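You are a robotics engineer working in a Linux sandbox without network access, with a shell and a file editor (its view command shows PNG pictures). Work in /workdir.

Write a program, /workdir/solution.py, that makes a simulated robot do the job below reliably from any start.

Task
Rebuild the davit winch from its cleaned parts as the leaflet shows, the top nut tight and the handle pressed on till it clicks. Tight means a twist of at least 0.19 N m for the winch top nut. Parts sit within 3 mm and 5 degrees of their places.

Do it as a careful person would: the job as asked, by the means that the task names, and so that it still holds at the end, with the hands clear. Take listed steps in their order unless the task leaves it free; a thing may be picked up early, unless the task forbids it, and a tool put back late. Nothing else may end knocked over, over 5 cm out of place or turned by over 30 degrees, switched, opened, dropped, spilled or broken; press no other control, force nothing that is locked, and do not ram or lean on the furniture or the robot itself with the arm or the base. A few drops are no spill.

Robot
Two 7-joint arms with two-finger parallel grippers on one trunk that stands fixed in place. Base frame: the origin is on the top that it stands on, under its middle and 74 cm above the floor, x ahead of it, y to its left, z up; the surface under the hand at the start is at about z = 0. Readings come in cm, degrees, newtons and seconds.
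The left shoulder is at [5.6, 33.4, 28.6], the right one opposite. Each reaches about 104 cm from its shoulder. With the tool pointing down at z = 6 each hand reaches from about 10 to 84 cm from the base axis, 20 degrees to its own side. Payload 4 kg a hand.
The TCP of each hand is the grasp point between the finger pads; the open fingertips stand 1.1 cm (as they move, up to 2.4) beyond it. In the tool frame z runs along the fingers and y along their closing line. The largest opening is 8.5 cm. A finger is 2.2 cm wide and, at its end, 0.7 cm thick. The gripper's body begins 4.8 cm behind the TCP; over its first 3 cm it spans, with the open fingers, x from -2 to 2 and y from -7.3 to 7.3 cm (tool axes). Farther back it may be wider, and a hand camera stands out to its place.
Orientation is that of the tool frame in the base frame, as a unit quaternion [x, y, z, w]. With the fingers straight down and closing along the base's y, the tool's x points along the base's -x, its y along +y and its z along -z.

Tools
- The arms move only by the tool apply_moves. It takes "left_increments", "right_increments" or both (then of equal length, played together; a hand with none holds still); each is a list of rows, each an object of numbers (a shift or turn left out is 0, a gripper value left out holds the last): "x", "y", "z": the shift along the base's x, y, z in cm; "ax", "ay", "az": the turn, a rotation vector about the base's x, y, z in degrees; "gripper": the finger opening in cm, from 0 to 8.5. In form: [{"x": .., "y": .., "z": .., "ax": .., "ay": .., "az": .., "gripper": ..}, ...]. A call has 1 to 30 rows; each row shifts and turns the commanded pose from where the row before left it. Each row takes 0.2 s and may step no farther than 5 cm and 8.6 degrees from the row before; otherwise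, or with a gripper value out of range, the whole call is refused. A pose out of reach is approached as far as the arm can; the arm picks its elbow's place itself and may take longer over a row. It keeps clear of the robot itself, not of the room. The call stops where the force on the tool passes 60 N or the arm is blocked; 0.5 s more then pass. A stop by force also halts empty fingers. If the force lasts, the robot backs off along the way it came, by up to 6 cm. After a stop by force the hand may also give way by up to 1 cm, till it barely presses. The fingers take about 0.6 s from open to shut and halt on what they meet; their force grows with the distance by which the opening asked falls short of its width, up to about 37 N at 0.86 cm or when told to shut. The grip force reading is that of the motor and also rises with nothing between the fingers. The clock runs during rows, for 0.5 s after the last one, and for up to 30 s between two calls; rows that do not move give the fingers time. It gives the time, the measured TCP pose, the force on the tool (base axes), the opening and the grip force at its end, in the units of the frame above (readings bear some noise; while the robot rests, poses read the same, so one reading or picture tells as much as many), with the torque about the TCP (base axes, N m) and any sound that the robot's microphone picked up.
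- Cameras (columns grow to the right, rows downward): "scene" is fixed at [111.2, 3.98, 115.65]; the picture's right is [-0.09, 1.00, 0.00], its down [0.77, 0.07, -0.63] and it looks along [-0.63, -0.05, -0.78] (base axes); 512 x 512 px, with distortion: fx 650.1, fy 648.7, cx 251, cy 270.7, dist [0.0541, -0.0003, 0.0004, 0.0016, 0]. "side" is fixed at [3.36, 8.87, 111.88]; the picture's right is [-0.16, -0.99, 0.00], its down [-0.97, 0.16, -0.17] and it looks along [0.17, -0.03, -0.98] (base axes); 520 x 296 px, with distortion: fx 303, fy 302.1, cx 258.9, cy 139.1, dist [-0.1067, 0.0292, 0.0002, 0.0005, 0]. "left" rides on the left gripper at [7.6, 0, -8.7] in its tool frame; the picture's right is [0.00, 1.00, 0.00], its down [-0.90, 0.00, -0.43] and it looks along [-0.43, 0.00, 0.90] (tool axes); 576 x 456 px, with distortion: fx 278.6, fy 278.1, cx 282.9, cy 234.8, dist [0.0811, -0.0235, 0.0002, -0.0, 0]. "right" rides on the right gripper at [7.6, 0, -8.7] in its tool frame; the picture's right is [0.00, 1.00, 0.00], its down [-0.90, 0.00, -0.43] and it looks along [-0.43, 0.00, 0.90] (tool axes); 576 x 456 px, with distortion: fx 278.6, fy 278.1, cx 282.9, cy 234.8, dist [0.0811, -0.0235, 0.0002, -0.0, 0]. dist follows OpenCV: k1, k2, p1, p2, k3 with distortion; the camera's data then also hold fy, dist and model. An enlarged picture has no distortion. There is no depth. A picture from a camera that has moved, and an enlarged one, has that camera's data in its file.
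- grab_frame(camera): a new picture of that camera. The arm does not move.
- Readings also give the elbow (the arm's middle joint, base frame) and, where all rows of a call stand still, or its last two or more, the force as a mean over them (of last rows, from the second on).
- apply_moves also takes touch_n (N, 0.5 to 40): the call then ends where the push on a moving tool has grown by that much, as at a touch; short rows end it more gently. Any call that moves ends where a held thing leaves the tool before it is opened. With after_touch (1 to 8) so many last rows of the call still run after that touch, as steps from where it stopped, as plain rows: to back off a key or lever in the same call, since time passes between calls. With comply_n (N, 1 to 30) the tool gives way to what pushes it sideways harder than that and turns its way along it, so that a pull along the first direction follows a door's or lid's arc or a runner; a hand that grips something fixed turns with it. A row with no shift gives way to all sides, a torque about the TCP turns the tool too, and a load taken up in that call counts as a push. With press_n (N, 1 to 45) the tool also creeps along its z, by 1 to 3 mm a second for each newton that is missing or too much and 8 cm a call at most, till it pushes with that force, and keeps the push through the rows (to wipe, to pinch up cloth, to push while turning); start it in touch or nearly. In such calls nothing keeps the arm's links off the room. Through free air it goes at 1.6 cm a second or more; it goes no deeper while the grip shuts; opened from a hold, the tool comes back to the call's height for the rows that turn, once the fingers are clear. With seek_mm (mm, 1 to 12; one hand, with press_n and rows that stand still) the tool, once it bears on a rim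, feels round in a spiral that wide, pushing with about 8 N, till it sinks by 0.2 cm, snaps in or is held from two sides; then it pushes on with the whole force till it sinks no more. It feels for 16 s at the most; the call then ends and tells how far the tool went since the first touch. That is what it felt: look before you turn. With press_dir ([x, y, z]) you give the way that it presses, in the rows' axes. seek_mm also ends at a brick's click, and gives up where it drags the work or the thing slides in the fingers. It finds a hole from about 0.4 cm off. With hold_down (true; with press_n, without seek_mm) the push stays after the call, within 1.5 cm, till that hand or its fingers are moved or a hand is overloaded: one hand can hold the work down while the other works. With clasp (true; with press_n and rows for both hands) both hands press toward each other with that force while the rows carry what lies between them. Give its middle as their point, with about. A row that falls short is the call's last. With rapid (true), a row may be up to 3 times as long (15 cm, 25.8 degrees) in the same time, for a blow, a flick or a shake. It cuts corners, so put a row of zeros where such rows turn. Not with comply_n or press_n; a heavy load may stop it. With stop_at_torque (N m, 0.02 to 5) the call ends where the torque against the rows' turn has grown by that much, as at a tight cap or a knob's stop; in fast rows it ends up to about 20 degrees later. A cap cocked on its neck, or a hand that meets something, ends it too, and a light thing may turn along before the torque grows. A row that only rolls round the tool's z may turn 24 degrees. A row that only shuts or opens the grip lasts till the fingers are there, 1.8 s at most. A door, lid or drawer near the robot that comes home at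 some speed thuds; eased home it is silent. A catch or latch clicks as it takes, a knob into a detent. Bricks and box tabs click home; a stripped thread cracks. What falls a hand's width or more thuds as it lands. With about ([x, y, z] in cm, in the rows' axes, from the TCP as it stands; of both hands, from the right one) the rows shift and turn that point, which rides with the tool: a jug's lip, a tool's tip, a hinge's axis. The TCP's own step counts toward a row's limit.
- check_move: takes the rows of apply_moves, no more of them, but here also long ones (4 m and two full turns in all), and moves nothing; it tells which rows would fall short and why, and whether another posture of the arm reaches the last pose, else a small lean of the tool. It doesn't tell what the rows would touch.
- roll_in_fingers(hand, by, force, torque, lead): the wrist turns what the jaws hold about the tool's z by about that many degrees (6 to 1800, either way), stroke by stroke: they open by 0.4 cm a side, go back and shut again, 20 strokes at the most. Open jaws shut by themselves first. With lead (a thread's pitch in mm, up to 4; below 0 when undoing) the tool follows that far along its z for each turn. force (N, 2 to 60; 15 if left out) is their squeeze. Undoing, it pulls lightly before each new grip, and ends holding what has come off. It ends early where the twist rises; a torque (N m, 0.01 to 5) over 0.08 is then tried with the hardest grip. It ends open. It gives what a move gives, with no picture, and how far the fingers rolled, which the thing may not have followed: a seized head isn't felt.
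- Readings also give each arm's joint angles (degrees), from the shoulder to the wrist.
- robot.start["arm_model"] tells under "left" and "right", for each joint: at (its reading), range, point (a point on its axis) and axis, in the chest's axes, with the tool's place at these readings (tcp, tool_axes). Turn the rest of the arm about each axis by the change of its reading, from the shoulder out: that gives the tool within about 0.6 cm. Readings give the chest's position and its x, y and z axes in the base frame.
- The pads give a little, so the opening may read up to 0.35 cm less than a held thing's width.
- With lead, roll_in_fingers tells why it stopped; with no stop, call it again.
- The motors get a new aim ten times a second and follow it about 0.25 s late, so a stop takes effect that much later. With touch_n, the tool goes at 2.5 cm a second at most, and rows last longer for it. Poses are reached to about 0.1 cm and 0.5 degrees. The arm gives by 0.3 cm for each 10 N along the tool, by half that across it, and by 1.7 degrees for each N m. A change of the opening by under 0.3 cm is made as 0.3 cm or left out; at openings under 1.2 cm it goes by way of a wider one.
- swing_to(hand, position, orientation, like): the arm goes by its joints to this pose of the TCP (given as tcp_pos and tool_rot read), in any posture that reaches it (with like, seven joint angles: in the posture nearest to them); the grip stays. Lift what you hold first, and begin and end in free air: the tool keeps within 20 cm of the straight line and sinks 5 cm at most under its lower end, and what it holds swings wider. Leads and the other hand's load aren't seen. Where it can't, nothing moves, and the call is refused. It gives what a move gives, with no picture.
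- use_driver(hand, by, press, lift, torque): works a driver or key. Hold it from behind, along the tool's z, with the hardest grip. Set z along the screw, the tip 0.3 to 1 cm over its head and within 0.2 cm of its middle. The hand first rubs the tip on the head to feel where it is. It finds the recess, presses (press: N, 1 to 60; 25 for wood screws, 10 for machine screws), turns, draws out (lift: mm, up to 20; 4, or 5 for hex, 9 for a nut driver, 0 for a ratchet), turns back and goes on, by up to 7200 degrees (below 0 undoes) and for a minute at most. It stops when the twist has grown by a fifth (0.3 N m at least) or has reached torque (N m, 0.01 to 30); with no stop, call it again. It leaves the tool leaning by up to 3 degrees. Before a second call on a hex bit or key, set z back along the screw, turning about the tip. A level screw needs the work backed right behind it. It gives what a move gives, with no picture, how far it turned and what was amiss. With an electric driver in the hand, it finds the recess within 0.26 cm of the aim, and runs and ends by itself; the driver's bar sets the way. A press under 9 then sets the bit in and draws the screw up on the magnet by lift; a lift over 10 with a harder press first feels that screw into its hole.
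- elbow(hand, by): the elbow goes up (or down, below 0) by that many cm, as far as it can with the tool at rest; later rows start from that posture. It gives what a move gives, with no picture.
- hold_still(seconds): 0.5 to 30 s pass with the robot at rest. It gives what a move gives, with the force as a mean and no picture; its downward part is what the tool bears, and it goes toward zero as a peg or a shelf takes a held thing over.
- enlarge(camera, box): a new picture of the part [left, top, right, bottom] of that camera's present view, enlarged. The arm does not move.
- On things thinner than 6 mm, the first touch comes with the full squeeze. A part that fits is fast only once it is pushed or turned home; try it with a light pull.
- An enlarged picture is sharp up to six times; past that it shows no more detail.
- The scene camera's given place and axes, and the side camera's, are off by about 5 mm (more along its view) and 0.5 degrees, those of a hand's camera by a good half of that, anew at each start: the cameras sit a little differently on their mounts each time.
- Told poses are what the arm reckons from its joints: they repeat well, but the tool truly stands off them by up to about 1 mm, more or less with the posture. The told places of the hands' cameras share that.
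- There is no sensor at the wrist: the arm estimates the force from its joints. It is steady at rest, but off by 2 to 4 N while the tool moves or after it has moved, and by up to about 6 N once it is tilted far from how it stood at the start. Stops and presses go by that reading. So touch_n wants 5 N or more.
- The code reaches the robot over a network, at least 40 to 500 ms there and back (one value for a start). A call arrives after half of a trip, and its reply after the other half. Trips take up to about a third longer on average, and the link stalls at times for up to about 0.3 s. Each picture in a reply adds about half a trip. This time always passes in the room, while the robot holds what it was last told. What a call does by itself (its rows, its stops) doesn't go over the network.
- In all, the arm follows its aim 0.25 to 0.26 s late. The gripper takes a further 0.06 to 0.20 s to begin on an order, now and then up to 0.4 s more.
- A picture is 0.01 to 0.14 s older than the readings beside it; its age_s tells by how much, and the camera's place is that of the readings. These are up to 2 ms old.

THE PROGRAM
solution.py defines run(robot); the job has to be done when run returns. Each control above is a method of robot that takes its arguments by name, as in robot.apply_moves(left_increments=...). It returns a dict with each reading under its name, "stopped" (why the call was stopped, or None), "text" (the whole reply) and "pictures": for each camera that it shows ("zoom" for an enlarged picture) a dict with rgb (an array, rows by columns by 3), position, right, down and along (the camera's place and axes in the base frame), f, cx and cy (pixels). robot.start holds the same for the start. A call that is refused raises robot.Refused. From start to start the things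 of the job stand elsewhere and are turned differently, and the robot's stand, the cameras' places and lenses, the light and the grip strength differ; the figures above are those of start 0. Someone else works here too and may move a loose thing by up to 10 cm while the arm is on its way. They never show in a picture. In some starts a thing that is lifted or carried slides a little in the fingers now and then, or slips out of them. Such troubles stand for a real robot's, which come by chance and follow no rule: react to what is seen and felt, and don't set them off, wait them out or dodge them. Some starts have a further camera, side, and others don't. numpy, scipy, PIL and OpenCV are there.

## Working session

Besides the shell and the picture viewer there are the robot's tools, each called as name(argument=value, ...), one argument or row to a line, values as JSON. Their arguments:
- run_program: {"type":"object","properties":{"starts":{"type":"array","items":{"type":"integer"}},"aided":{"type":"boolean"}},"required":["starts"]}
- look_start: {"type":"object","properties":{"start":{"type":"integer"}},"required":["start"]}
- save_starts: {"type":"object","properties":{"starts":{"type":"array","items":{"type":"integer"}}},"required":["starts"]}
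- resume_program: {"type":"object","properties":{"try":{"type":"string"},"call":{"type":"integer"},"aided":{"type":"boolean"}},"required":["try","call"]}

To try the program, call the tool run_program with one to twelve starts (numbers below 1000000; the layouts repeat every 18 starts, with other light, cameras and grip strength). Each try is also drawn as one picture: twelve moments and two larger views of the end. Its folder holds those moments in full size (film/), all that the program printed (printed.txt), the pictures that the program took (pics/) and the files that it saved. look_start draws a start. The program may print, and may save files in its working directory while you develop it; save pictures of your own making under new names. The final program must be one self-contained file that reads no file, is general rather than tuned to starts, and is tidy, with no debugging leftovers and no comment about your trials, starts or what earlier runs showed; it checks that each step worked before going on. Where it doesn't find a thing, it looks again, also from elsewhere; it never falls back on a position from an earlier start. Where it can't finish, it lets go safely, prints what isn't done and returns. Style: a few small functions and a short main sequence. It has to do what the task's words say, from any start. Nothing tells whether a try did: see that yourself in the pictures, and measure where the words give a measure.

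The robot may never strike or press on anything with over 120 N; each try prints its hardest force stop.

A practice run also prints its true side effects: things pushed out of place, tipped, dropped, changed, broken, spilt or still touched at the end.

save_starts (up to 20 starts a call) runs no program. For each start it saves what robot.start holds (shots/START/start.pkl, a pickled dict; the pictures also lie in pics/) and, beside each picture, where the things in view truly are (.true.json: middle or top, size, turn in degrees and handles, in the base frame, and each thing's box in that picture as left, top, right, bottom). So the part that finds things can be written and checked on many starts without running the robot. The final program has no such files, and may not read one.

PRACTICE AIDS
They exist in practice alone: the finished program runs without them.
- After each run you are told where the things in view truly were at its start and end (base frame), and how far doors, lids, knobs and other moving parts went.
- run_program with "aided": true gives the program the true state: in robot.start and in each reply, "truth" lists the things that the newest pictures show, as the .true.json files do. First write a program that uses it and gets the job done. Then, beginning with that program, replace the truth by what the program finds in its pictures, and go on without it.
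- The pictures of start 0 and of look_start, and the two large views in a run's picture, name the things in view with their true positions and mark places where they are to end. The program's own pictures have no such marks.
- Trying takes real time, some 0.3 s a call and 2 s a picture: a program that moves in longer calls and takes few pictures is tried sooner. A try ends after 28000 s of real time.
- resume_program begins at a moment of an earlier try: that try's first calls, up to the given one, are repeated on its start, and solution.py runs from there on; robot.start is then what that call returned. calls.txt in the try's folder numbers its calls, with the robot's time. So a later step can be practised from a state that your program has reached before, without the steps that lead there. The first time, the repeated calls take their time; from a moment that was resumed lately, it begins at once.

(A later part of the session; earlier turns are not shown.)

```bash
cd /workdir && ls && wc -l src/*.py && cat dev/build.sh && cat dev/drop.py
```

```text
__pycache__
dev
pics
runs
shots
solution.py
src
src_run023
src_run029
src_run031
src_run032
src_run035
start0
tmp
   94 src/10_poses.py
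  180 src/20_shapes.py
   90 src/25_kinds.py
  211 src/30_views.py
  257 src/40_arms.py
   85 src/45_bench.py
  204 src/48_find.py
  209 src/50_plan.py
  264 src/60_handling.py
 1594 total
#!/bin/bash
cd /workdir
if [ $# -eq 0 ]; then cat src/*.py | grep -v '# DEV$' > solution.py; else cat src/*.py "$@" > solution.py; fi
python3 -m py_compile solution.py

# ---- development: drop parts at random while they are carried
_play, _drops = Arm.play, {}
CHANCE = {'large gear': .4, 'small gear': .15, 'carrier': .7, 'pawl': .15, 'bearing': .35, 'spacer': .5, 'drum': .7, 'top plate': .7, 'top nut': .6, 'handle': .7}
def _faulty(self, rows, **options):
    rng = _drops.setdefault('rng', np.random.default_rng(int(self.lens['rgb'].sum()) + SALT))
    load = self.load
    if load and _drops.get('load') is not load:
        name = load.part.kind.name
        _drops['load'], _drops['left'] = load, rng.integers(5, 30) if rng.random() < CHANCE[name] * 0.2 ** _drops.get(name, 0) else 10 ** 6
    if load:
        k = _drops['left']; _drops['left'] -= len(rows)
        if 0 <= k < len(rows) and not options:
            rows = [dict(row) for row in rows[:k + 2]]; rows[k]['gripper'] = min(8.5, load.width + 0.5)
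            _play(self, rows); _drops[load.part.kind.name] = _drops.get(load.part.kind.name, 0) + 1
            log('DROP', load.part.kind.name, self.robot.n, self.pose[:3, 3])
            return _play(self, [{'gripper': 0.0}])
    _play(self, rows, **options)
Arm.play, SALT = _faulty, 0
def print(*a, _print=print, **k):
    if not str(a[0]).startswith('Trying'): _print(*a, **k)
```

```bash
cd /workdir && cat src/25_kinds.py && grep TRUTH runs/037_start104/log.txt | head -20
```

```text
# ---------------------------------------------------------------- parts

@dataclass(eq=False)
class Kind:
    """A sort of part, the same after a turn by its period (0 if round), which may also lie in other ways.

    It is gripped across its width with the lowest point of the pads at the grip point,
    at one of the tilts, and at one of the yaws or at any. If only a piece of it is fit to be pinched, that is its core.
    The edges of a part that stands and looks like nothing else count for more, by its gain.
    """
    name: str
    shape: Shape
    period: float
    lying: tuple
    width: float = 0.0
    grip: tuple = (0, 0, 0.25)
    tilts: tuple = (0, 26, 38, 45, 52, 60)
    yaws: tuple = ()
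    core: list = None
    gain: float = 1.0

    @property
    def rests(self):
        return [(np.eye(4), self.period)] + [(rest, 360) for rest in self.lying]


def on_side(*rolls):
    return [turn(x=90) @ turn(z=roll) for roll in rolls]


PEDESTAL = Kind("pedestal", pedestal_shape(), 90, ())
DECK = Shape(PEDESTAL.shape.solids[:3], spacing=0.25)
LARGE_GEAR = Kind("large gear", gear(2.05, 1.835, 1.228, 25), 14.4, on_side(0, 7.2), 4.1, gain=1.15)
SMALL_GEAR = Kind("small gear", gear(1.34, 1.13, 0.428, 16), 22.5, on_side(0, 11.25), 2.65)
CARRIER = Kind("carrier", carrier_shape(), 120, (turn(x=180),), 3.52, (0, 0, 0.65), core=rod((1.76, 0.4), (1.76, 1.85)), gain=1.2)
PAWL = Kind("pawl", pawl_shape(), 360, on_side(-9.4), 2.45, (0.64, 0, 0.25), yaws=(90, 270))
BEARING = Kind("bearing", tube(1.76, 2.6, 1.235, 1.29, (0.32, 2.28)), 0, on_side(0), 3.52, (0, 0, 0.8))
SPACER = Kind("spacer", tube(1.685, 1.6, 1.235, 1.336), 0, on_side(0), 3.37, (0, 0, 0.3))
DRUM = Kind("drum", drum_shape(), 0, (), 5.8, (0, 0, 8.8), (0,), core=rod((2.9, 8.2), (2.9, 10.3)), gain=1.25)
PLATE = Kind("top plate", tube(2.6, 0.4, 0.94, 1.04), 0, (), 5.2, (0, 0, -0.1), (0,), gain=1.2)
NUT = Kind("top nut", gear(1.755, 1.64, 0.93, 30, 1.2, 0.39), 12, on_side(0, 6), 3.46, (0, 0, 0.3), (0,))
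HANDLE = Kind("handle", handle_shape(), 360, (turn(x=90), turn(x=-90)), 1.72, (6.5, 0, 0.35), (0,), (0,),
              box((6.5, 8.5), (-0.83, 0.83), (0.45, 1.37)))
SMALL_KINDS = LARGE_GEAR, SMALL_GEAR, PAWL, BEARING, SPACER, NUT
BIG_KINDS = DRUM, HANDLE, CARRIER, PLATE


@dataclass(eq=False)
class Step:
    """A part, its seat on the pedestal, the top of the pin or shaft that it goes over, and how far short it is let go."""
    kind: Kind
    seat: np.ndarray
    top: float = 15.8
    short: float = 0.0


# The order of the leaflet. The small gears are turned so that they mesh with the large one.
STEPS = [Step(LARGE_GEAR, shift(z=1.97)),
         *[Step(SMALL_GEAR, shift(*polar(PIN_RING, angle), 1.97) @ turn(z=11.25 + angle * 41 / 16), 4.27) for angle in (0, 120, 240)],
         Step(CARRIER, shift(z=3.4)),
         *[Step(PAWL, shift(z=3.48) @ seat, 5.05) for seat in PAWL_SEATS],
         Step(BEARING, shift(z=5.26)), Step(SPACER, shift(z=7.86)), Step(BEARING, shift(z=9.46)),
         Step(DRUM, shift(z=1.97)), Step(PLATE, shift(z=12.48), short=0.5), Step(NUT, shift(z=12.88), short=1.3),
         Step(HANDLE, shift(z=14.4) @ turn(z=-90))]


LIKELY, SURE = 0.4, 0.5


@dataclass(eq=False)
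class Part:
    """A part as it was last seen, and how well the picture bore it out."""
    kind: Kind
    pose: np.ndarray
    support: float = 0.0
    seated: bool = False

    @property
    def middle(self):
        return apply(self.pose, self.kind.shape.middle)

    @property
    def sure(self):
        return self.seated or self.support > SURE

    @property
    def overturned(self):
        return self.kind is CARRIER and lean_of(self.pose) > 135


TRUTH 6 {'name': 'winch drum', 'centre': [35.9, -26.6, 5.6], 'size': [10.6, 10.6, 10.4], 'yaw': 66.0, 'tilt': 108, 'foot_top_z': [-2.0, 13.1]}
TRUTH 11 {'name': 'winch drum', 'centre': [35.9, -26.6, 5.6], 'size': [10.6, 10.6, 10.4], 'yaw': 66.0, 'tilt': 108, 'foot_top_z': [-2.0, 13.1]}
TRUTH 15 {'name': 'winch drum', 'centre': [35.9, -26.6, 5.6], 'size': [10.6, 10.6, 10.4], 'yaw': 66.0, 'tilt': 108, 'foot_top_z': [-2.0, 13.1]}
TRUTH 19 {'name': 'winch drum', 'centre': [35.9, -26.6, 5.6], 'size': [10.6, 10.6, 10.4], 'yaw': 66.0, 'tilt': 108, 'foot_top_z': [-2.0, 13.1]}
TRUTH 23 {'name': 'winch drum', 'centre': [35.9, -26.6, 5.6], 'size': [10.6, 10.6, 10.4], 'yaw': 66.0, 'tilt': 108, 'foot_top_z': [-2.0, 13.1]}
TRUTH 27 {'name': 'winch drum', 'centre': [35.9, -26.6, 5.6], 'size': [10.6, 10.6, 10.4], 'yaw': 66.0, 'tilt': 108, 'foot_top_z': [-2.0, 13.1]}
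TRUTH 31 {'name': 'winch drum', 'centre': [35.9, -26.6, 5.6], 'size': [10.6, 10.6, 10.4], 'yaw': 66.0, 'tilt': 108, 'foot_top_z': [-2.0, 13.1]}
TRUTH 35 {'name': 'winch drum', 'centre': [35.9, -26.6, 5.6], 'size': [10.6, 10.6, 10.4], 'yaw': 66.0, 'tilt': 108, 'foot_top_z': [-2.0, 13.1]}
```

```bash
cd /workdir && cat src/10_poses.py src/20_shapes.py src/30_views.py
```

```text
"""Rebuild the davit winch in the order of its leaflet.

Every part is found and measured by fitting its edges to pictures of the hand
cameras, which are first calibrated on the pedestal. Lengths are in cm, angles in
degrees and poses are 4 x 4 matrices. A part's origin is the foot of its bore.
"""
from contextlib import suppress
from dataclasses import dataclass, replace
from functools import cached_property
from itertools import product
from operator import itemgetter

import cv2
import numpy as np
from numpy.linalg import inv, norm
from scipy.optimize import least_squares
from scipy.spatial import cKDTree
from scipy.spatial.transform import Rotation


class Trouble(Exception):
    """A step did not work out."""


class Lost(Trouble):
    """A part has left the fingers."""


# ---------------------------------------------------------------- poses

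def shift(x=0.0, y=0.0, z=0.0):
    pose = np.eye(4)
    pose[:3, 3] = x, y, z
    return pose


def turn(x=0.0, y=0.0, z=0.0):
    """The turn by a rotation vector."""
    pose = np.eye(4)
    pose[:3, :3] = cv2.Rodrigues(np.radians([x, y, z]))[0]
    return pose


def apply(pose, points):
    return np.asarray(points, float) @ pose[:3, :3].T + pose[:3, 3]


def length(vectors):
    return np.sqrt(np.einsum("...i,...i", vectors, vectors))


def difference(start, end):
    """The shift and the rotation vector that lead from one pose to another."""
    spin = Rotation.from_matrix(end[:3, :3] @ start[:3, :3].T).as_rotvec(degrees=True)
    return np.r_[end[:3, 3] - start[:3, 3], spin]


def nudge(pose, step):
    """The pose after a shift and a turn about its own origin, both in base axes."""
    moved = turn(*step[3:]) @ pose
    moved[:3, 3] = pose[:3, 3] + step[:3]
    return moved


def at_height(pose, z):
    return shift(z=z - pose[2, 3]) @ pose


def lean_of(pose):
    return np.degrees(np.arccos(np.clip(pose[2, 2], -1, 1)))


def yaw_of(pose):
    return np.degrees(np.arctan2(-pose[0, 1], pose[1, 1]))


def levelled(pose, z):
    return shift(*pose[:2, 3], z) @ turn(z=yaw_of(pose))


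def wrap(angle):
    return (angle + 180) % 360 - 180


def tightness(room, ample):
    """A cost that rises from 0 where the room is ample to 1 where there is none."""
    return np.maximum(0, 1 - room / ample) ** 2


def pointing(yaw, tilt):
    """The tool pointing down, its body tilted toward yaw with the camera uppermost."""
    return turn(z=yaw) @ turn(y=tilt + 180)


# ---------------------------------------------------------------- shapes

def circle(radius, z, at=(0, 0), sides=48):
    angles = np.arange(sides) * 2 * np.pi / sides
    return np.c_[at[0] + radius * np.cos(angles), at[1] + radius * np.sin(angles), np.full(sides, z)]


def polar(radius, angle):
    return radius * np.array([np.cos(np.radians(angle)), np.sin(np.radians(angle))])


def rod(*profile, at=(0, 0), sides=48):
    """A turned body from (radius, z) pairs, as convex solids given by two outlines each."""
    loops = [circle(radius, z, at, sides) for radius, z in profile]
    return list(zip(loops, loops[1:]))


def slab(outline, low, high, pose=np.eye(4)):
    return [tuple(apply(pose, [(x, y, z) for x, y in outline]) for z in (low, high))]


def box(xs, ys, zs, pose=np.eye(4)):
    (x0, x1), (y0, y1) = sorted(xs), sorted(ys)
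    return slab([(x0, y0), (x1, y0), (x1, y1), (x0, y1)], *zs, pose)


def beads(starts, ends, spacing):
    """Evenly spread points on segments, with their directions, segment numbers and true spacing."""
    lengths = norm(ends - starts, axis=1)
    marks = np.r_[0, np.cumsum(lengths)]
    count = max(10, int(marks[-1] / spacing))
    along = (np.arange(count) + 0.5) * marks[-1] / count
    index = np.searchsorted(marks, along) - 1
    directions = (ends - starts)[index] / lengths[index, None]
    return starts[index] + directions * (along - marks[index])[:, None], directions, index, marks[-1] / count


class Shape:
    """Convex solids with bores, and the edges that they show to a camera.

    A bore is (x, y, radius). Marks are further closed outlines to look for, and faint ones
    those that show less well. Of a plain shape's outlines only these two sorts count.
    """

    def __init__(self, solids, bores=(), marks=(), faint=(), plain=False, spacing=0.14):
        self.solids, self.bores = solids, bores
        self.corners = np.vstack([loop for solid in solids for loop in solid])
        self.size = np.ptp(self.corners, axis=0)
        self.middle = self.corners.min(0) + self.size / 2
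        loops = [(loop, 1.0) for loop in marks] + [(loop, 0.5) for loop in faint]
        planes, edges = [], []
        for low, high in solids:
            sides = np.cross(np.roll(low, -1, 0) - low, high - low)
            normals = np.vstack([sides / norm(sides, axis=1)[:, None], (0, 0, -1), (0, 0, 1)])
            planes.append(np.c_[normals, -(normals * np.vstack([low, low[0], high[0]])).sum(1)])
            points, directions, index, gap = beads(low, high, 2 * spacing)
            edges.append((points, directions, normals[index], normals[(index - 1) % len(low)], 0.5 * gap))
            for loop, weight in ((high, 1.0), (low, 0.5)):
                if not plain and not any(loop is known for known, _ in loops):
                    loops.append((loop, weight))
        for loop, weight in loops:
            points, directions, _, gap = beads(loop, np.roll(loop, -1, 0), spacing)
            edges.append((points, directions, directions, -directions, weight * gap))
        self.planes = np.vstack(planes)
        self.firsts = np.cumsum([0] + [len(group) for group in planes[:-1]])
        self.points, self.directions, *self.faces = (np.vstack([e[i] for e in edges]) for i in range(4))
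        self.weights = np.concatenate([np.full(len(e[0]), e[4]) for e in edges])
        self.sharp = (self.faces[0] * self.faces[1]).sum(1) < 0.8
        self.cloud = self.points[np.unique(np.round(self.points / 0.3), axis=0, return_index=True)[1]]

    def hides(self, points, eye):
        """Which points the shape hides from the eye, all in its own frame.

        A ray crosses a plane where its length from the point is a certain multiple of its length from the eye.
        """
        planes, near = self.planes + (0, 0, 0, 0.012), np.c_[points, np.ones(len(points))].astype(np.float32)
        heights = planes @ (*eye, 1) + 1e-9
        enter, leave = (pick.reduceat(near @ np.where(sign * heights > 0, -planes.T / heights, [[0], [0], [0], [other]]).astype(np.float32),
                                      self.firsts, axis=1).clip(0) for pick, sign, other in ((np.maximum, -1, 0), (np.minimum, 1, 1e6)))
        rows, columns = np.nonzero(enter < leave)
        ends = [(points[rows, :2] + ratio[rows, columns, None] * eye[:2]) / (1 + ratio[rows, columns, None]) for ratio in (enter, leave)]
        hit = np.ones(len(rows), bool)
        for x, y, radius in self.bores:
            hit &= np.maximum(*(length(end - (x, y)) for end in ends)) > radius + 0.01
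        return np.bincount(rows[hit], minlength=len(points)) > 0

    def encloses(self, points):
        """Whether any of the points lies well inside the shape."""
        return np.maximum.reduceat(points @ self.planes[:, :3].T + self.planes[:, 3], self.firsts, axis=1).min() < -0.3

    def edges(self, eye):
        """The edge points seen from the eye, with their directions and the lengths that they count for."""
        rays = (eye - self.points) / length(eye - self.points)[:, None]
        facing = [(rays * face).sum(1) > 0 for face in self.faces]
        breadth = 1 - (rays * self.directions).sum(1) ** 2
        index = np.flatnonzero((self.sharp | (facing[0] != facing[1])) & (breadth > 0.05))
        index = index[~self.hides(self.points[index], eye)]
        return self.points[index], self.directions[index], (self.weights * breadth)[index]


def tube(radius, height, bore, mouth, bands=()):
    rims = [circle(mouth, height)] + ([circle(bore, height + bore - mouth)] if mouth > bore + 0.07 else [])
    return Shape(rod((radius, 0), (radius, height)), [(0, 0, mouth)], rims + [circle(radius, z) for z in bands], [circle(bore, 0)])


def gear(tips, roots, bore, count, height=1.4, foot=0.325):
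    flanks = (roots, -foot), (tips, -0.145), (tips, 0.145), (roots, foot)
    teeth = [slab([polar(radius, (k + part) * 360 / count) for radius, part in flanks], 0, height)[0] for k in range(count)]
    low, high = map(np.vstack, zip(*teeth))
    return Shape(rod((roots, 0), (roots, height), sides=24) + teeth, [(0, 0, bore)],
                 [high, circle(bore, height)], [low, circle(bore, 0)], True, 0.1)


PIN_RING = 3.25
PAWL_SEATS = [turn(z=48 + 120 * k) @ shift(3.39, 0, 0.4) @ turn(z=102.3) for k in range(3)]


def pedestal_shape():
    solids = box((-7.5, 7.5), (-7.5, 7.5), (0, 0.83))
    solids += rod((6.17, 0.83), (6.17, 1.37)) + rod((5.46, 1.37), (5.46, 1.97))
    solids += rod((1.2, 1.97), (1.2, 12.33), (1.06, 12.48)) + rod((0.9, 12.48), (0.9, 14.15), (0.78, 14.3))
    solids += rod((0.655, 14.3), (0.655, 15.65), (0.524, 15.8), sides=8)
    for k in range(3):
        solids += rod((0.4, 1.97), (0.4, 4.12), (0.27, 4.27), at=polar(PIN_RING, 120 * k), sides=24)
    bolts = [circle(0.255, 1.62, polar(5.865, 30 + 60 * k)) for k in range(6)]
    return Shape(solids, marks=bolts, spacing=0.25)


def carrier_shape():
    solids = rod((4.49, 0), (4.49, 0.4)) + rod((1.76, 0.4), (1.76, 1.85))
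    for seat in PAWL_SEATS:
        solids += rod((0.25, 0.4), (0.25, 1.45), (0.12, 1.6), at=seat[:2, 3], sides=16)
        solids += [rib for side in (1, -1) for rib in box((0.74, 1.57), (0.58 * side, 0.76 * side), (0, 0.39), seat)]
    holes = [(*polar(PIN_RING, 120 * k), 0.44) for k in range(3)]
    rims = [circle(1.34, 1.85), circle(1.24, 1.75)] + [circle(r, 0.4, (x, y)) for x, y, r in holes] * 2
    underside = [solids[0][0], circle(1.24, 0)] + [circle(r, 0, (x, y)) for x, y, r in holes]
    return Shape(solids, [(0, 0, 1.34)] + holes, rims + underside, spacing=0.2)


def pawl_shape():
    outline = [(1.83, 0.285)] + [polar(0.585, angle) for angle in np.linspace(80, 280, 17)] + [(1.83, -0.285)]
    return Shape(slab(outline, 0, 1.4), [(0, 0, 0.283)], [circle(0.283, 1.4)] * 2, [circle(0.283, 0)], spacing=0.1)


def drum_shape():
    solids = rod((5.3, 0), (5.3, 3.2), (4.9, 4.3), (2.4, 5.6), (2.4, 9.3), (2.92, 9.7), (2.92, 10.3), (2.75, 10.46))
    marks = [circle(1.81, 10.46), circle(2.75, 10.46), circle(2.92, 10.3)]
    return Shape(solids, [(0, 0, 1.81)], marks, [circle(5.3, 0), circle(5.2, 3.6)], True, 0.25)


def handle_shape():
    bar = [np.array([(1, bevel - 0.9, z), (14, bevel - 0.71, z), (14, 0.71 - bevel, z), (1, 0.9 - bevel, z)])
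           for z, bevel in ((0.45, 0), (1.25, 0), (1.37, 0.11))]
    hub, foot = rod((1.29, 0), (1.29, 1.68)), rod((1.15, 0), (1.15, 1.5), at=(15, 0))
    knob = rod((1.0, 1.5), (1.26, 2.7), (1.26, 6.5), (1.05, 7.3), (0.85, 7.4), at=(15, 0))
    marks = [hub[0][1], bar[2], *[circle(0.675, 1.7, sides=8)] * 2]
    faint = [hub[0][0], bar[0], bar[1], *foot[0], knob[-1][0]]
    return Shape(hub + list(zip(bar, bar[1:])) + foot + knob, [(0, 0, 0.66)], marks, faint, True, 0.2)


def finger_reach(opening):
    """How far the fingertips stand beyond the TCP."""
    return np.sqrt(5.7 ** 2 - (opening / 2 - 0.6) ** 2) - 3.3


def finger_boxes(opening):
    half, tip = opening / 2, finger_reach(opening)
    links = [(1.1, 0, 0.7, 3.75, 0), (0.75, 0.7, 1.35, 4, 0.6), (1.45, 0, 3.2, 5.6, 3.75), (2, 0, 3.9, 7.5, 5.2)]
    return [((-x, x), (side * (half + inner), side * min(half + outer, 7.3)), (tip - back, tip - front))
            for x, inner, outer, back, front in links for side in (1, -1)]


# The hand with its camera, and the gap between them through which the camera sees the fingers.
HAND_BOXES = [((-2, 2), (-7.3, 7.3), (-9.8, -4.8)), ((-3.8, 3.8), (-4.6, 4.6), (-14, -9.8)),
              ((-4.6, 4.6), (-4.6, 4.6), (-30, -14)), ((-5.8, -3.2), (-1.7, 1.7), (-12, -8.2)),
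              ((6.4, 10.3), (-2, 2), (-12.3, -8.2)), ((3.7, 7), (-1, 1), (-13, -10)),
              ((3.7, 8), (-4.6, 4.6), (-17, -13.8)), ((2, 6.4), (-1, 1), (-8.2, -6.8))]
HAND_CORNERS = np.array([corner for spans in HAND_BOXES for corner in product(*spans)])


# ---------------------------------------------------------------- pictures

MARGIN = 185


def grain(colours):
    """The edges of an image as complex numbers: twice their normal's angle, and a size that tends to 1."""
    slope = cv2.Sobel(colours, -1, 0, 1) / 4 + 1j * cv2.Sobel(colours, -1, 1, 0) / 4
    floor = 6 + 0.08 * colours.mean(2)
    return (slope ** 2).sum(2) / ((abs(slope) ** 2).sum(2) + floor ** 2)


class View:
    """A hand camera's enlarged picture round a point, with the shapes that stand in its way."""

    def __init__(self, arm, picture, point):
        self.arm, self.point = arm, np.array(point, float)
        self.image = cv2.GaussianBlur(picture["rgb"].astype(np.float32), (0, 0), 0.8)
        self.size = np.array(self.image.shape[1::-1])
        self.focal, self.centre = picture["f"], np.array([picture["cx"], picture["cy"]])
        self.told = shift(*picture["position"])
        axes = np.array([picture["right"], picture["down"], picture["along"]])
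        self.told[:3, :3] = Rotation.from_matrix(axes.T).as_matrix()
        fingers = Shape([solid for spans in finger_boxes(arm.opening) for solid in box(*spans)], spacing=5)
        self.screens = [(fingers, arm.pose)]
        self.cover([])

    @property
    def camera(self):
        return self.told @ self.arm.mount

    @property
    def eye(self):
        return self.camera[:3, 3]

    def project(self, points):
        local = apply(inv(self.camera), points)
        return local[..., :2] / local[..., 2:].clip(1) * self.focal + self.centre

    def ground(self, pixels, z):
        """The points at that height which these pixels show."""
        rays = (pixels - self.centre) / self.focal @ self.camera[:3, :2].T + self.camera[:3, 2]
        return self.eye + rays * (z - self.eye[2]) / rays[..., 2:].clip(None, -0.1)

    def pixel(self, point):
        """The size of a pixel at that point."""
        return apply(inv(self.camera), point)[2] / self.focal

    def shows(self, points):
        pixels = self.project(points)
        seen = ((pixels > 3) & (pixels < self.size - 4)).all(1)
        for shape, pose in self.screens:
            seen &= ~shape.hides(apply(inv(pose), points), apply(inv(pose), self.eye))
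        return seen

    def sample(self, columns, rows):
        return cv2.remap(self.image, np.float32(columns), np.float32(rows), cv2.INTER_LINEAR, borderMode=cv2.BORDER_REPLICATE)

    def screen(self, things, points):
        """Allow for those of the placed shapes that hide some of these points."""
        self.screens += [(shape, pose) for shape, pose in things
                         if shape.hides(apply(inv(pose), points), apply(inv(pose), self.eye)).any()]

    def cover(self, things, decks=True):
        """Leave these placed shapes out of all searching; of decks, which may bear a part, perhaps only the outline."""
        free = np.ones(self.size[::-1], np.uint8)
        for shape, pose in things:
            for solid in shape.solids:
                loops, size = self.project(apply(pose, solid)).astype(np.int32), np.ptp(np.vstack(solid), axis=0)
                if decks or size[1] < 8 or size[2] > 1:
                    cv2.fillConvexPoly(free, cv2.convexHull(np.vstack(loops)), 0)
                else:
                    cv2.polylines(free, loops, True, 0)
        self.free, self.maps = cv2.erode(free, np.ones((9, 9)), borderValue=0), {}

    @cached_property
    def cell(self):
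        return np.clip(1.5 * self.pixel(self.point), 0.06, 0.15)

    @cached_property
    def grid(self):
        """The x and y of the cells of a map that covers the picture."""
        corners = np.array([self.ground(self.size * corner, self.point[2])[:2] for corner in product((0, 1), repeat=2)])
        middle, cell = self.point[:2], self.cell
        low, high = np.maximum(corners.min(0), middle - 250 * cell), np.minimum(corners.max(0), middle + 250 * cell)
        return np.stack(np.meshgrid(*map(np.arange, low, high, (cell, cell)), indexing="ij"), axis=2)

    def edge_map(self, z, slant):
        """How clearly, from 0 to 255, an edge runs at that slant through each cell, if it lies at that height."""
        if z not in self.maps:
            pixels = self.project(np.dstack([self.grid, np.full(self.grid.shape[:2], z)]))
            free = cv2.remap(self.free, pixels.astype(np.float32), None, cv2.INTER_NEAREST)
            self.maps[z] = free * grain(cv2.GaussianBlur(self.sample(*np.moveaxis(pixels, 2, 0)), (0, 0), 0.5))
        if (z, slant) not in self.maps:
            match = (-self.maps[z] * np.exp(-2j * np.radians(slant))).real.clip(0, 1).astype(np.float32) ** 2
            self.maps[z, slant] = np.pad(np.rint(255 * cv2.GaussianBlur(match, (0, 0), 0.6)).astype(np.uint8), MARGIN)
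        return self.maps[z, slant]

    def edges_near(self, points, directions, spread):
        """Across each projected edge: its normal, the nearest step in colour, and how clear that is."""
        pixels = self.project(points)
        along = self.project(points + 0.01 * directions) - pixels
        along /= length(along)[:, None] + 1e-9
        across = along[:, ::-1] * (1, -1)
        offsets = np.arange(-np.ceil(3 * spread) - 2, np.ceil(3 * spread) + 2.1, 0.5)
        line = pixels[:, :, None] + across[:, :, None] * offsets
        left, middle, right = (self.sample(*(line + k * along[:, :, None]).swapaxes(0, 1)) for k in (-1, 0, 1))
        colours = (left + middle + right) / 3
        steps = length(colours[:, 4:] - colours[:, :-4])
        before, step, after = steps[:, :-2], steps[:, 1:-1], steps[:, 2:]
        peak = (step > before) & (step >= after)
        places = offsets[3:-3] + 0.25 * peak * (before - after) / np.minimum(before + after - 2 * step, -1e-6)
        floor = np.hypot(5 + colours @ np.float32([0.02] * 3), 1.5 * length(left - right))[:, 3:-3]
        clear = peak * step ** 2 / (step ** 2 + floor ** 2) * np.exp(-0.5 * (places / spread) ** 2)
        best = np.arange(len(points)), clear.argmax(1)
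        return across, pixels + across * places[best][:, None], clear[best]


def visible_edges(view, shape, pose):
    """The shape's edges in the picture, in its own frame, and their share of all its edges."""
    points, directions, weights = shape.edges(apply(inv(pose), view.eye))
    seen = view.shows(apply(pose, points))
    return points[seen], directions[seen], weights[seen], weights[seen].sum() / weights.sum()


def support(view, shape, pose):
    """How well the picture bears out the shape's edges in all directions, from 0 to 1.

    A lying part may show no more than a rectangle, as any corner does, so it has to be borne out on all its sides.
    """
    points, directions, weights, share = visible_edges(view, shape, pose)
    if share < 0.1:
        return 0.0
    spread = max(1.0, 0.025 / view.pixel(pose[:3, 3]))
    across, pixels, clear = view.edges_near(apply(pose, points), directions @ pose[:3, :3].T, spread)
    mean = np.average(clear, weights=weights)
    slants, sides = (across @ (1, 1j)) ** 2, np.exp(1j * np.angle((pixels - np.average(pixels, 0, weights)) @ (1, 1j)))
    slanted, lopsided = (abs(np.average((clear - mean) * ways, weights=weights)) for ways in (slants, sides))
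    return (mean - slanted - (lean_of(pose) > 45) * 1.3 * max(0, lopsided - 0.05)) * min(1, share / 0.4)


def fit(view, shape, guess, slack, reach=0.15):
    """The pose that lays the shape's edges on the picture's.

    Slack tells how far off the guess may be sideways, in height, in lean and in yaw,
    and reach how far from it the edges are looked for.
    """
    pose, slack = guess, np.array(slack, float)[[0, 0, 1, 2, 2, 3]]
    widest = max(2.0, reach / view.pixel(guess[:3, 3]))
    for number, spread in enumerate(np.geomspace(widest, 1.0, 7)):
        if number % 3 == 0:
            points, directions, weights, share = visible_edges(view, shape, pose)
        if share < 0.1:
            break
        across, targets, clear = view.edges_near(apply(pose, points), directions @ pose[:3, :3].T, spread)
        for _ in range(3):
            placed = apply(pose, points)
            local = apply(inv(view.camera), placed)
            misses = ((view.project(placed) - targets) * across).sum(1)
            slopes = np.c_[across, -(across * local[:, :2]).sum(1) / local[:, 2]] * view.focal / local[:, 2:] @ view.camera[:3, :3].T
            slopes = np.c_[slopes, np.radians(np.cross(placed - pose[:3, 3], slopes))].T
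            trust = 7 * weights * clear / (spread ** 2 + 4 * misses ** 2)
            normal = (slopes * trust) @ slopes.T + np.diag(slack ** -2)
            pull = (slopes * trust) @ misses + difference(guess, pose) / slack ** 2
            pose = nudge(pose, -np.linalg.solve(normal, pull))
    return pose


def edge_scores(view, shape, pose, eye, window):
    """How well the shape's edges, as they look from the eye, match the picture with the shape on each cell of the window."""
    points, directions, weights = shape.edges(apply(inv(pose), eye))
    picks = np.searchsorted(np.cumsum(weights), (np.arange(100) + 0.5) / 100 * weights.sum())
    points, directions = apply(pose, points[picks]), directions[picks] @ pose[:3, :3].T
    rays, levels = (eye - points) / (eye - points)[:, 2:], np.round(points[:, 2:] / 0.4) * 0.4
    slants = np.round(np.angle((directions - rays * directions[:, 2:]) @ (1, 1j, 0), deg=True) / 15).astype(int) % 12
    steps = np.round((points + rays * (levels - points[:, 2:]))[:, :2] / view.cell).astype(int) + MARGIN
    sums = np.zeros((12, *view.grid[window].shape[:2]), np.uint16)
    for (i, j), z, slant in zip(steps, levels[:, 0], slants):
        sums[slant] += view.edge_map(z, 15 * slant)[i:, j:][window]
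    turns = np.exp(2j * np.radians(np.arange(0, 180, 15))).astype(np.complex64)
    return (sums.sum(0, np.float32) - abs(np.tensordot(turns - turns[slants].mean(), sums, 1))) / (100 * 255)


def search(view, shape, rest, period, level, near=None):
    """The two likeliest poses, after their scores, of a shape that rests in this way on that level, perhaps near a point."""
    corners = apply(rest, shape.corners)
    low, high = corners.min(0), corners.max(0)
    rest = shift(*-(low + high)[:2] / 2, level - low[2]) @ rest
    eye, middle, radius = ((0, 0, 300), (0, 0), 999) if near is None else (view.eye - near * (1, 1, 0), near[:2], 2 + shape.size[0] / 5)
    cells = np.nonzero(abs(view.grid - middle).max(2) < radius)
    window, found, best = tuple(slice(index.min(initial=999), index.max(initial=-1) + 1) for index in cells), [], []
    for yaw in np.arange(0, period or 1, min(period / 3 or 1, 10, 500 * view.cell / norm((high - low)[:2]))) if len(cells[0]) else []:
        scores = edge_scores(view, shape, turn(z=yaw) @ rest, eye, window)
        peaks = np.argwhere((scores >= cv2.dilate(scores, np.ones((19, 19)))) & (scores > 0.5 * scores.max()))
        found += [(scores[i, j], view.grid[window][i, j], yaw) for i, j in peaks]
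    for score, place, yaw in sorted(found, key=itemgetter(0), reverse=True):
        if len(best) < 2 and all(norm(place - other[1]) > 1 or abs(wrap(yaw - other[2])) > 25 for other in best):
            best.append((score, place, yaw))
    return [(score, shift(*place) @ turn(z=yaw) @ rest) for score, place, yaw in best]


def busiest(view):
    """The pixel round which the most edges run in all directions, and their share of its surroundings."""
    edges = grain(view.image)
    edges *= abs(edges) ** 2 * view.free
    spread = 0.8 / view.pixel(view.point)
    total, real, imaginary = (cv2.GaussianBlur(part, (0, 0), spread) for part in (abs(edges), edges.real, edges.imag))
    _, share, _, pixel = cv2.minMaxLoc((total - np.hypot(real, imaginary)) * view.free)
    return np.array(pixel), share
```

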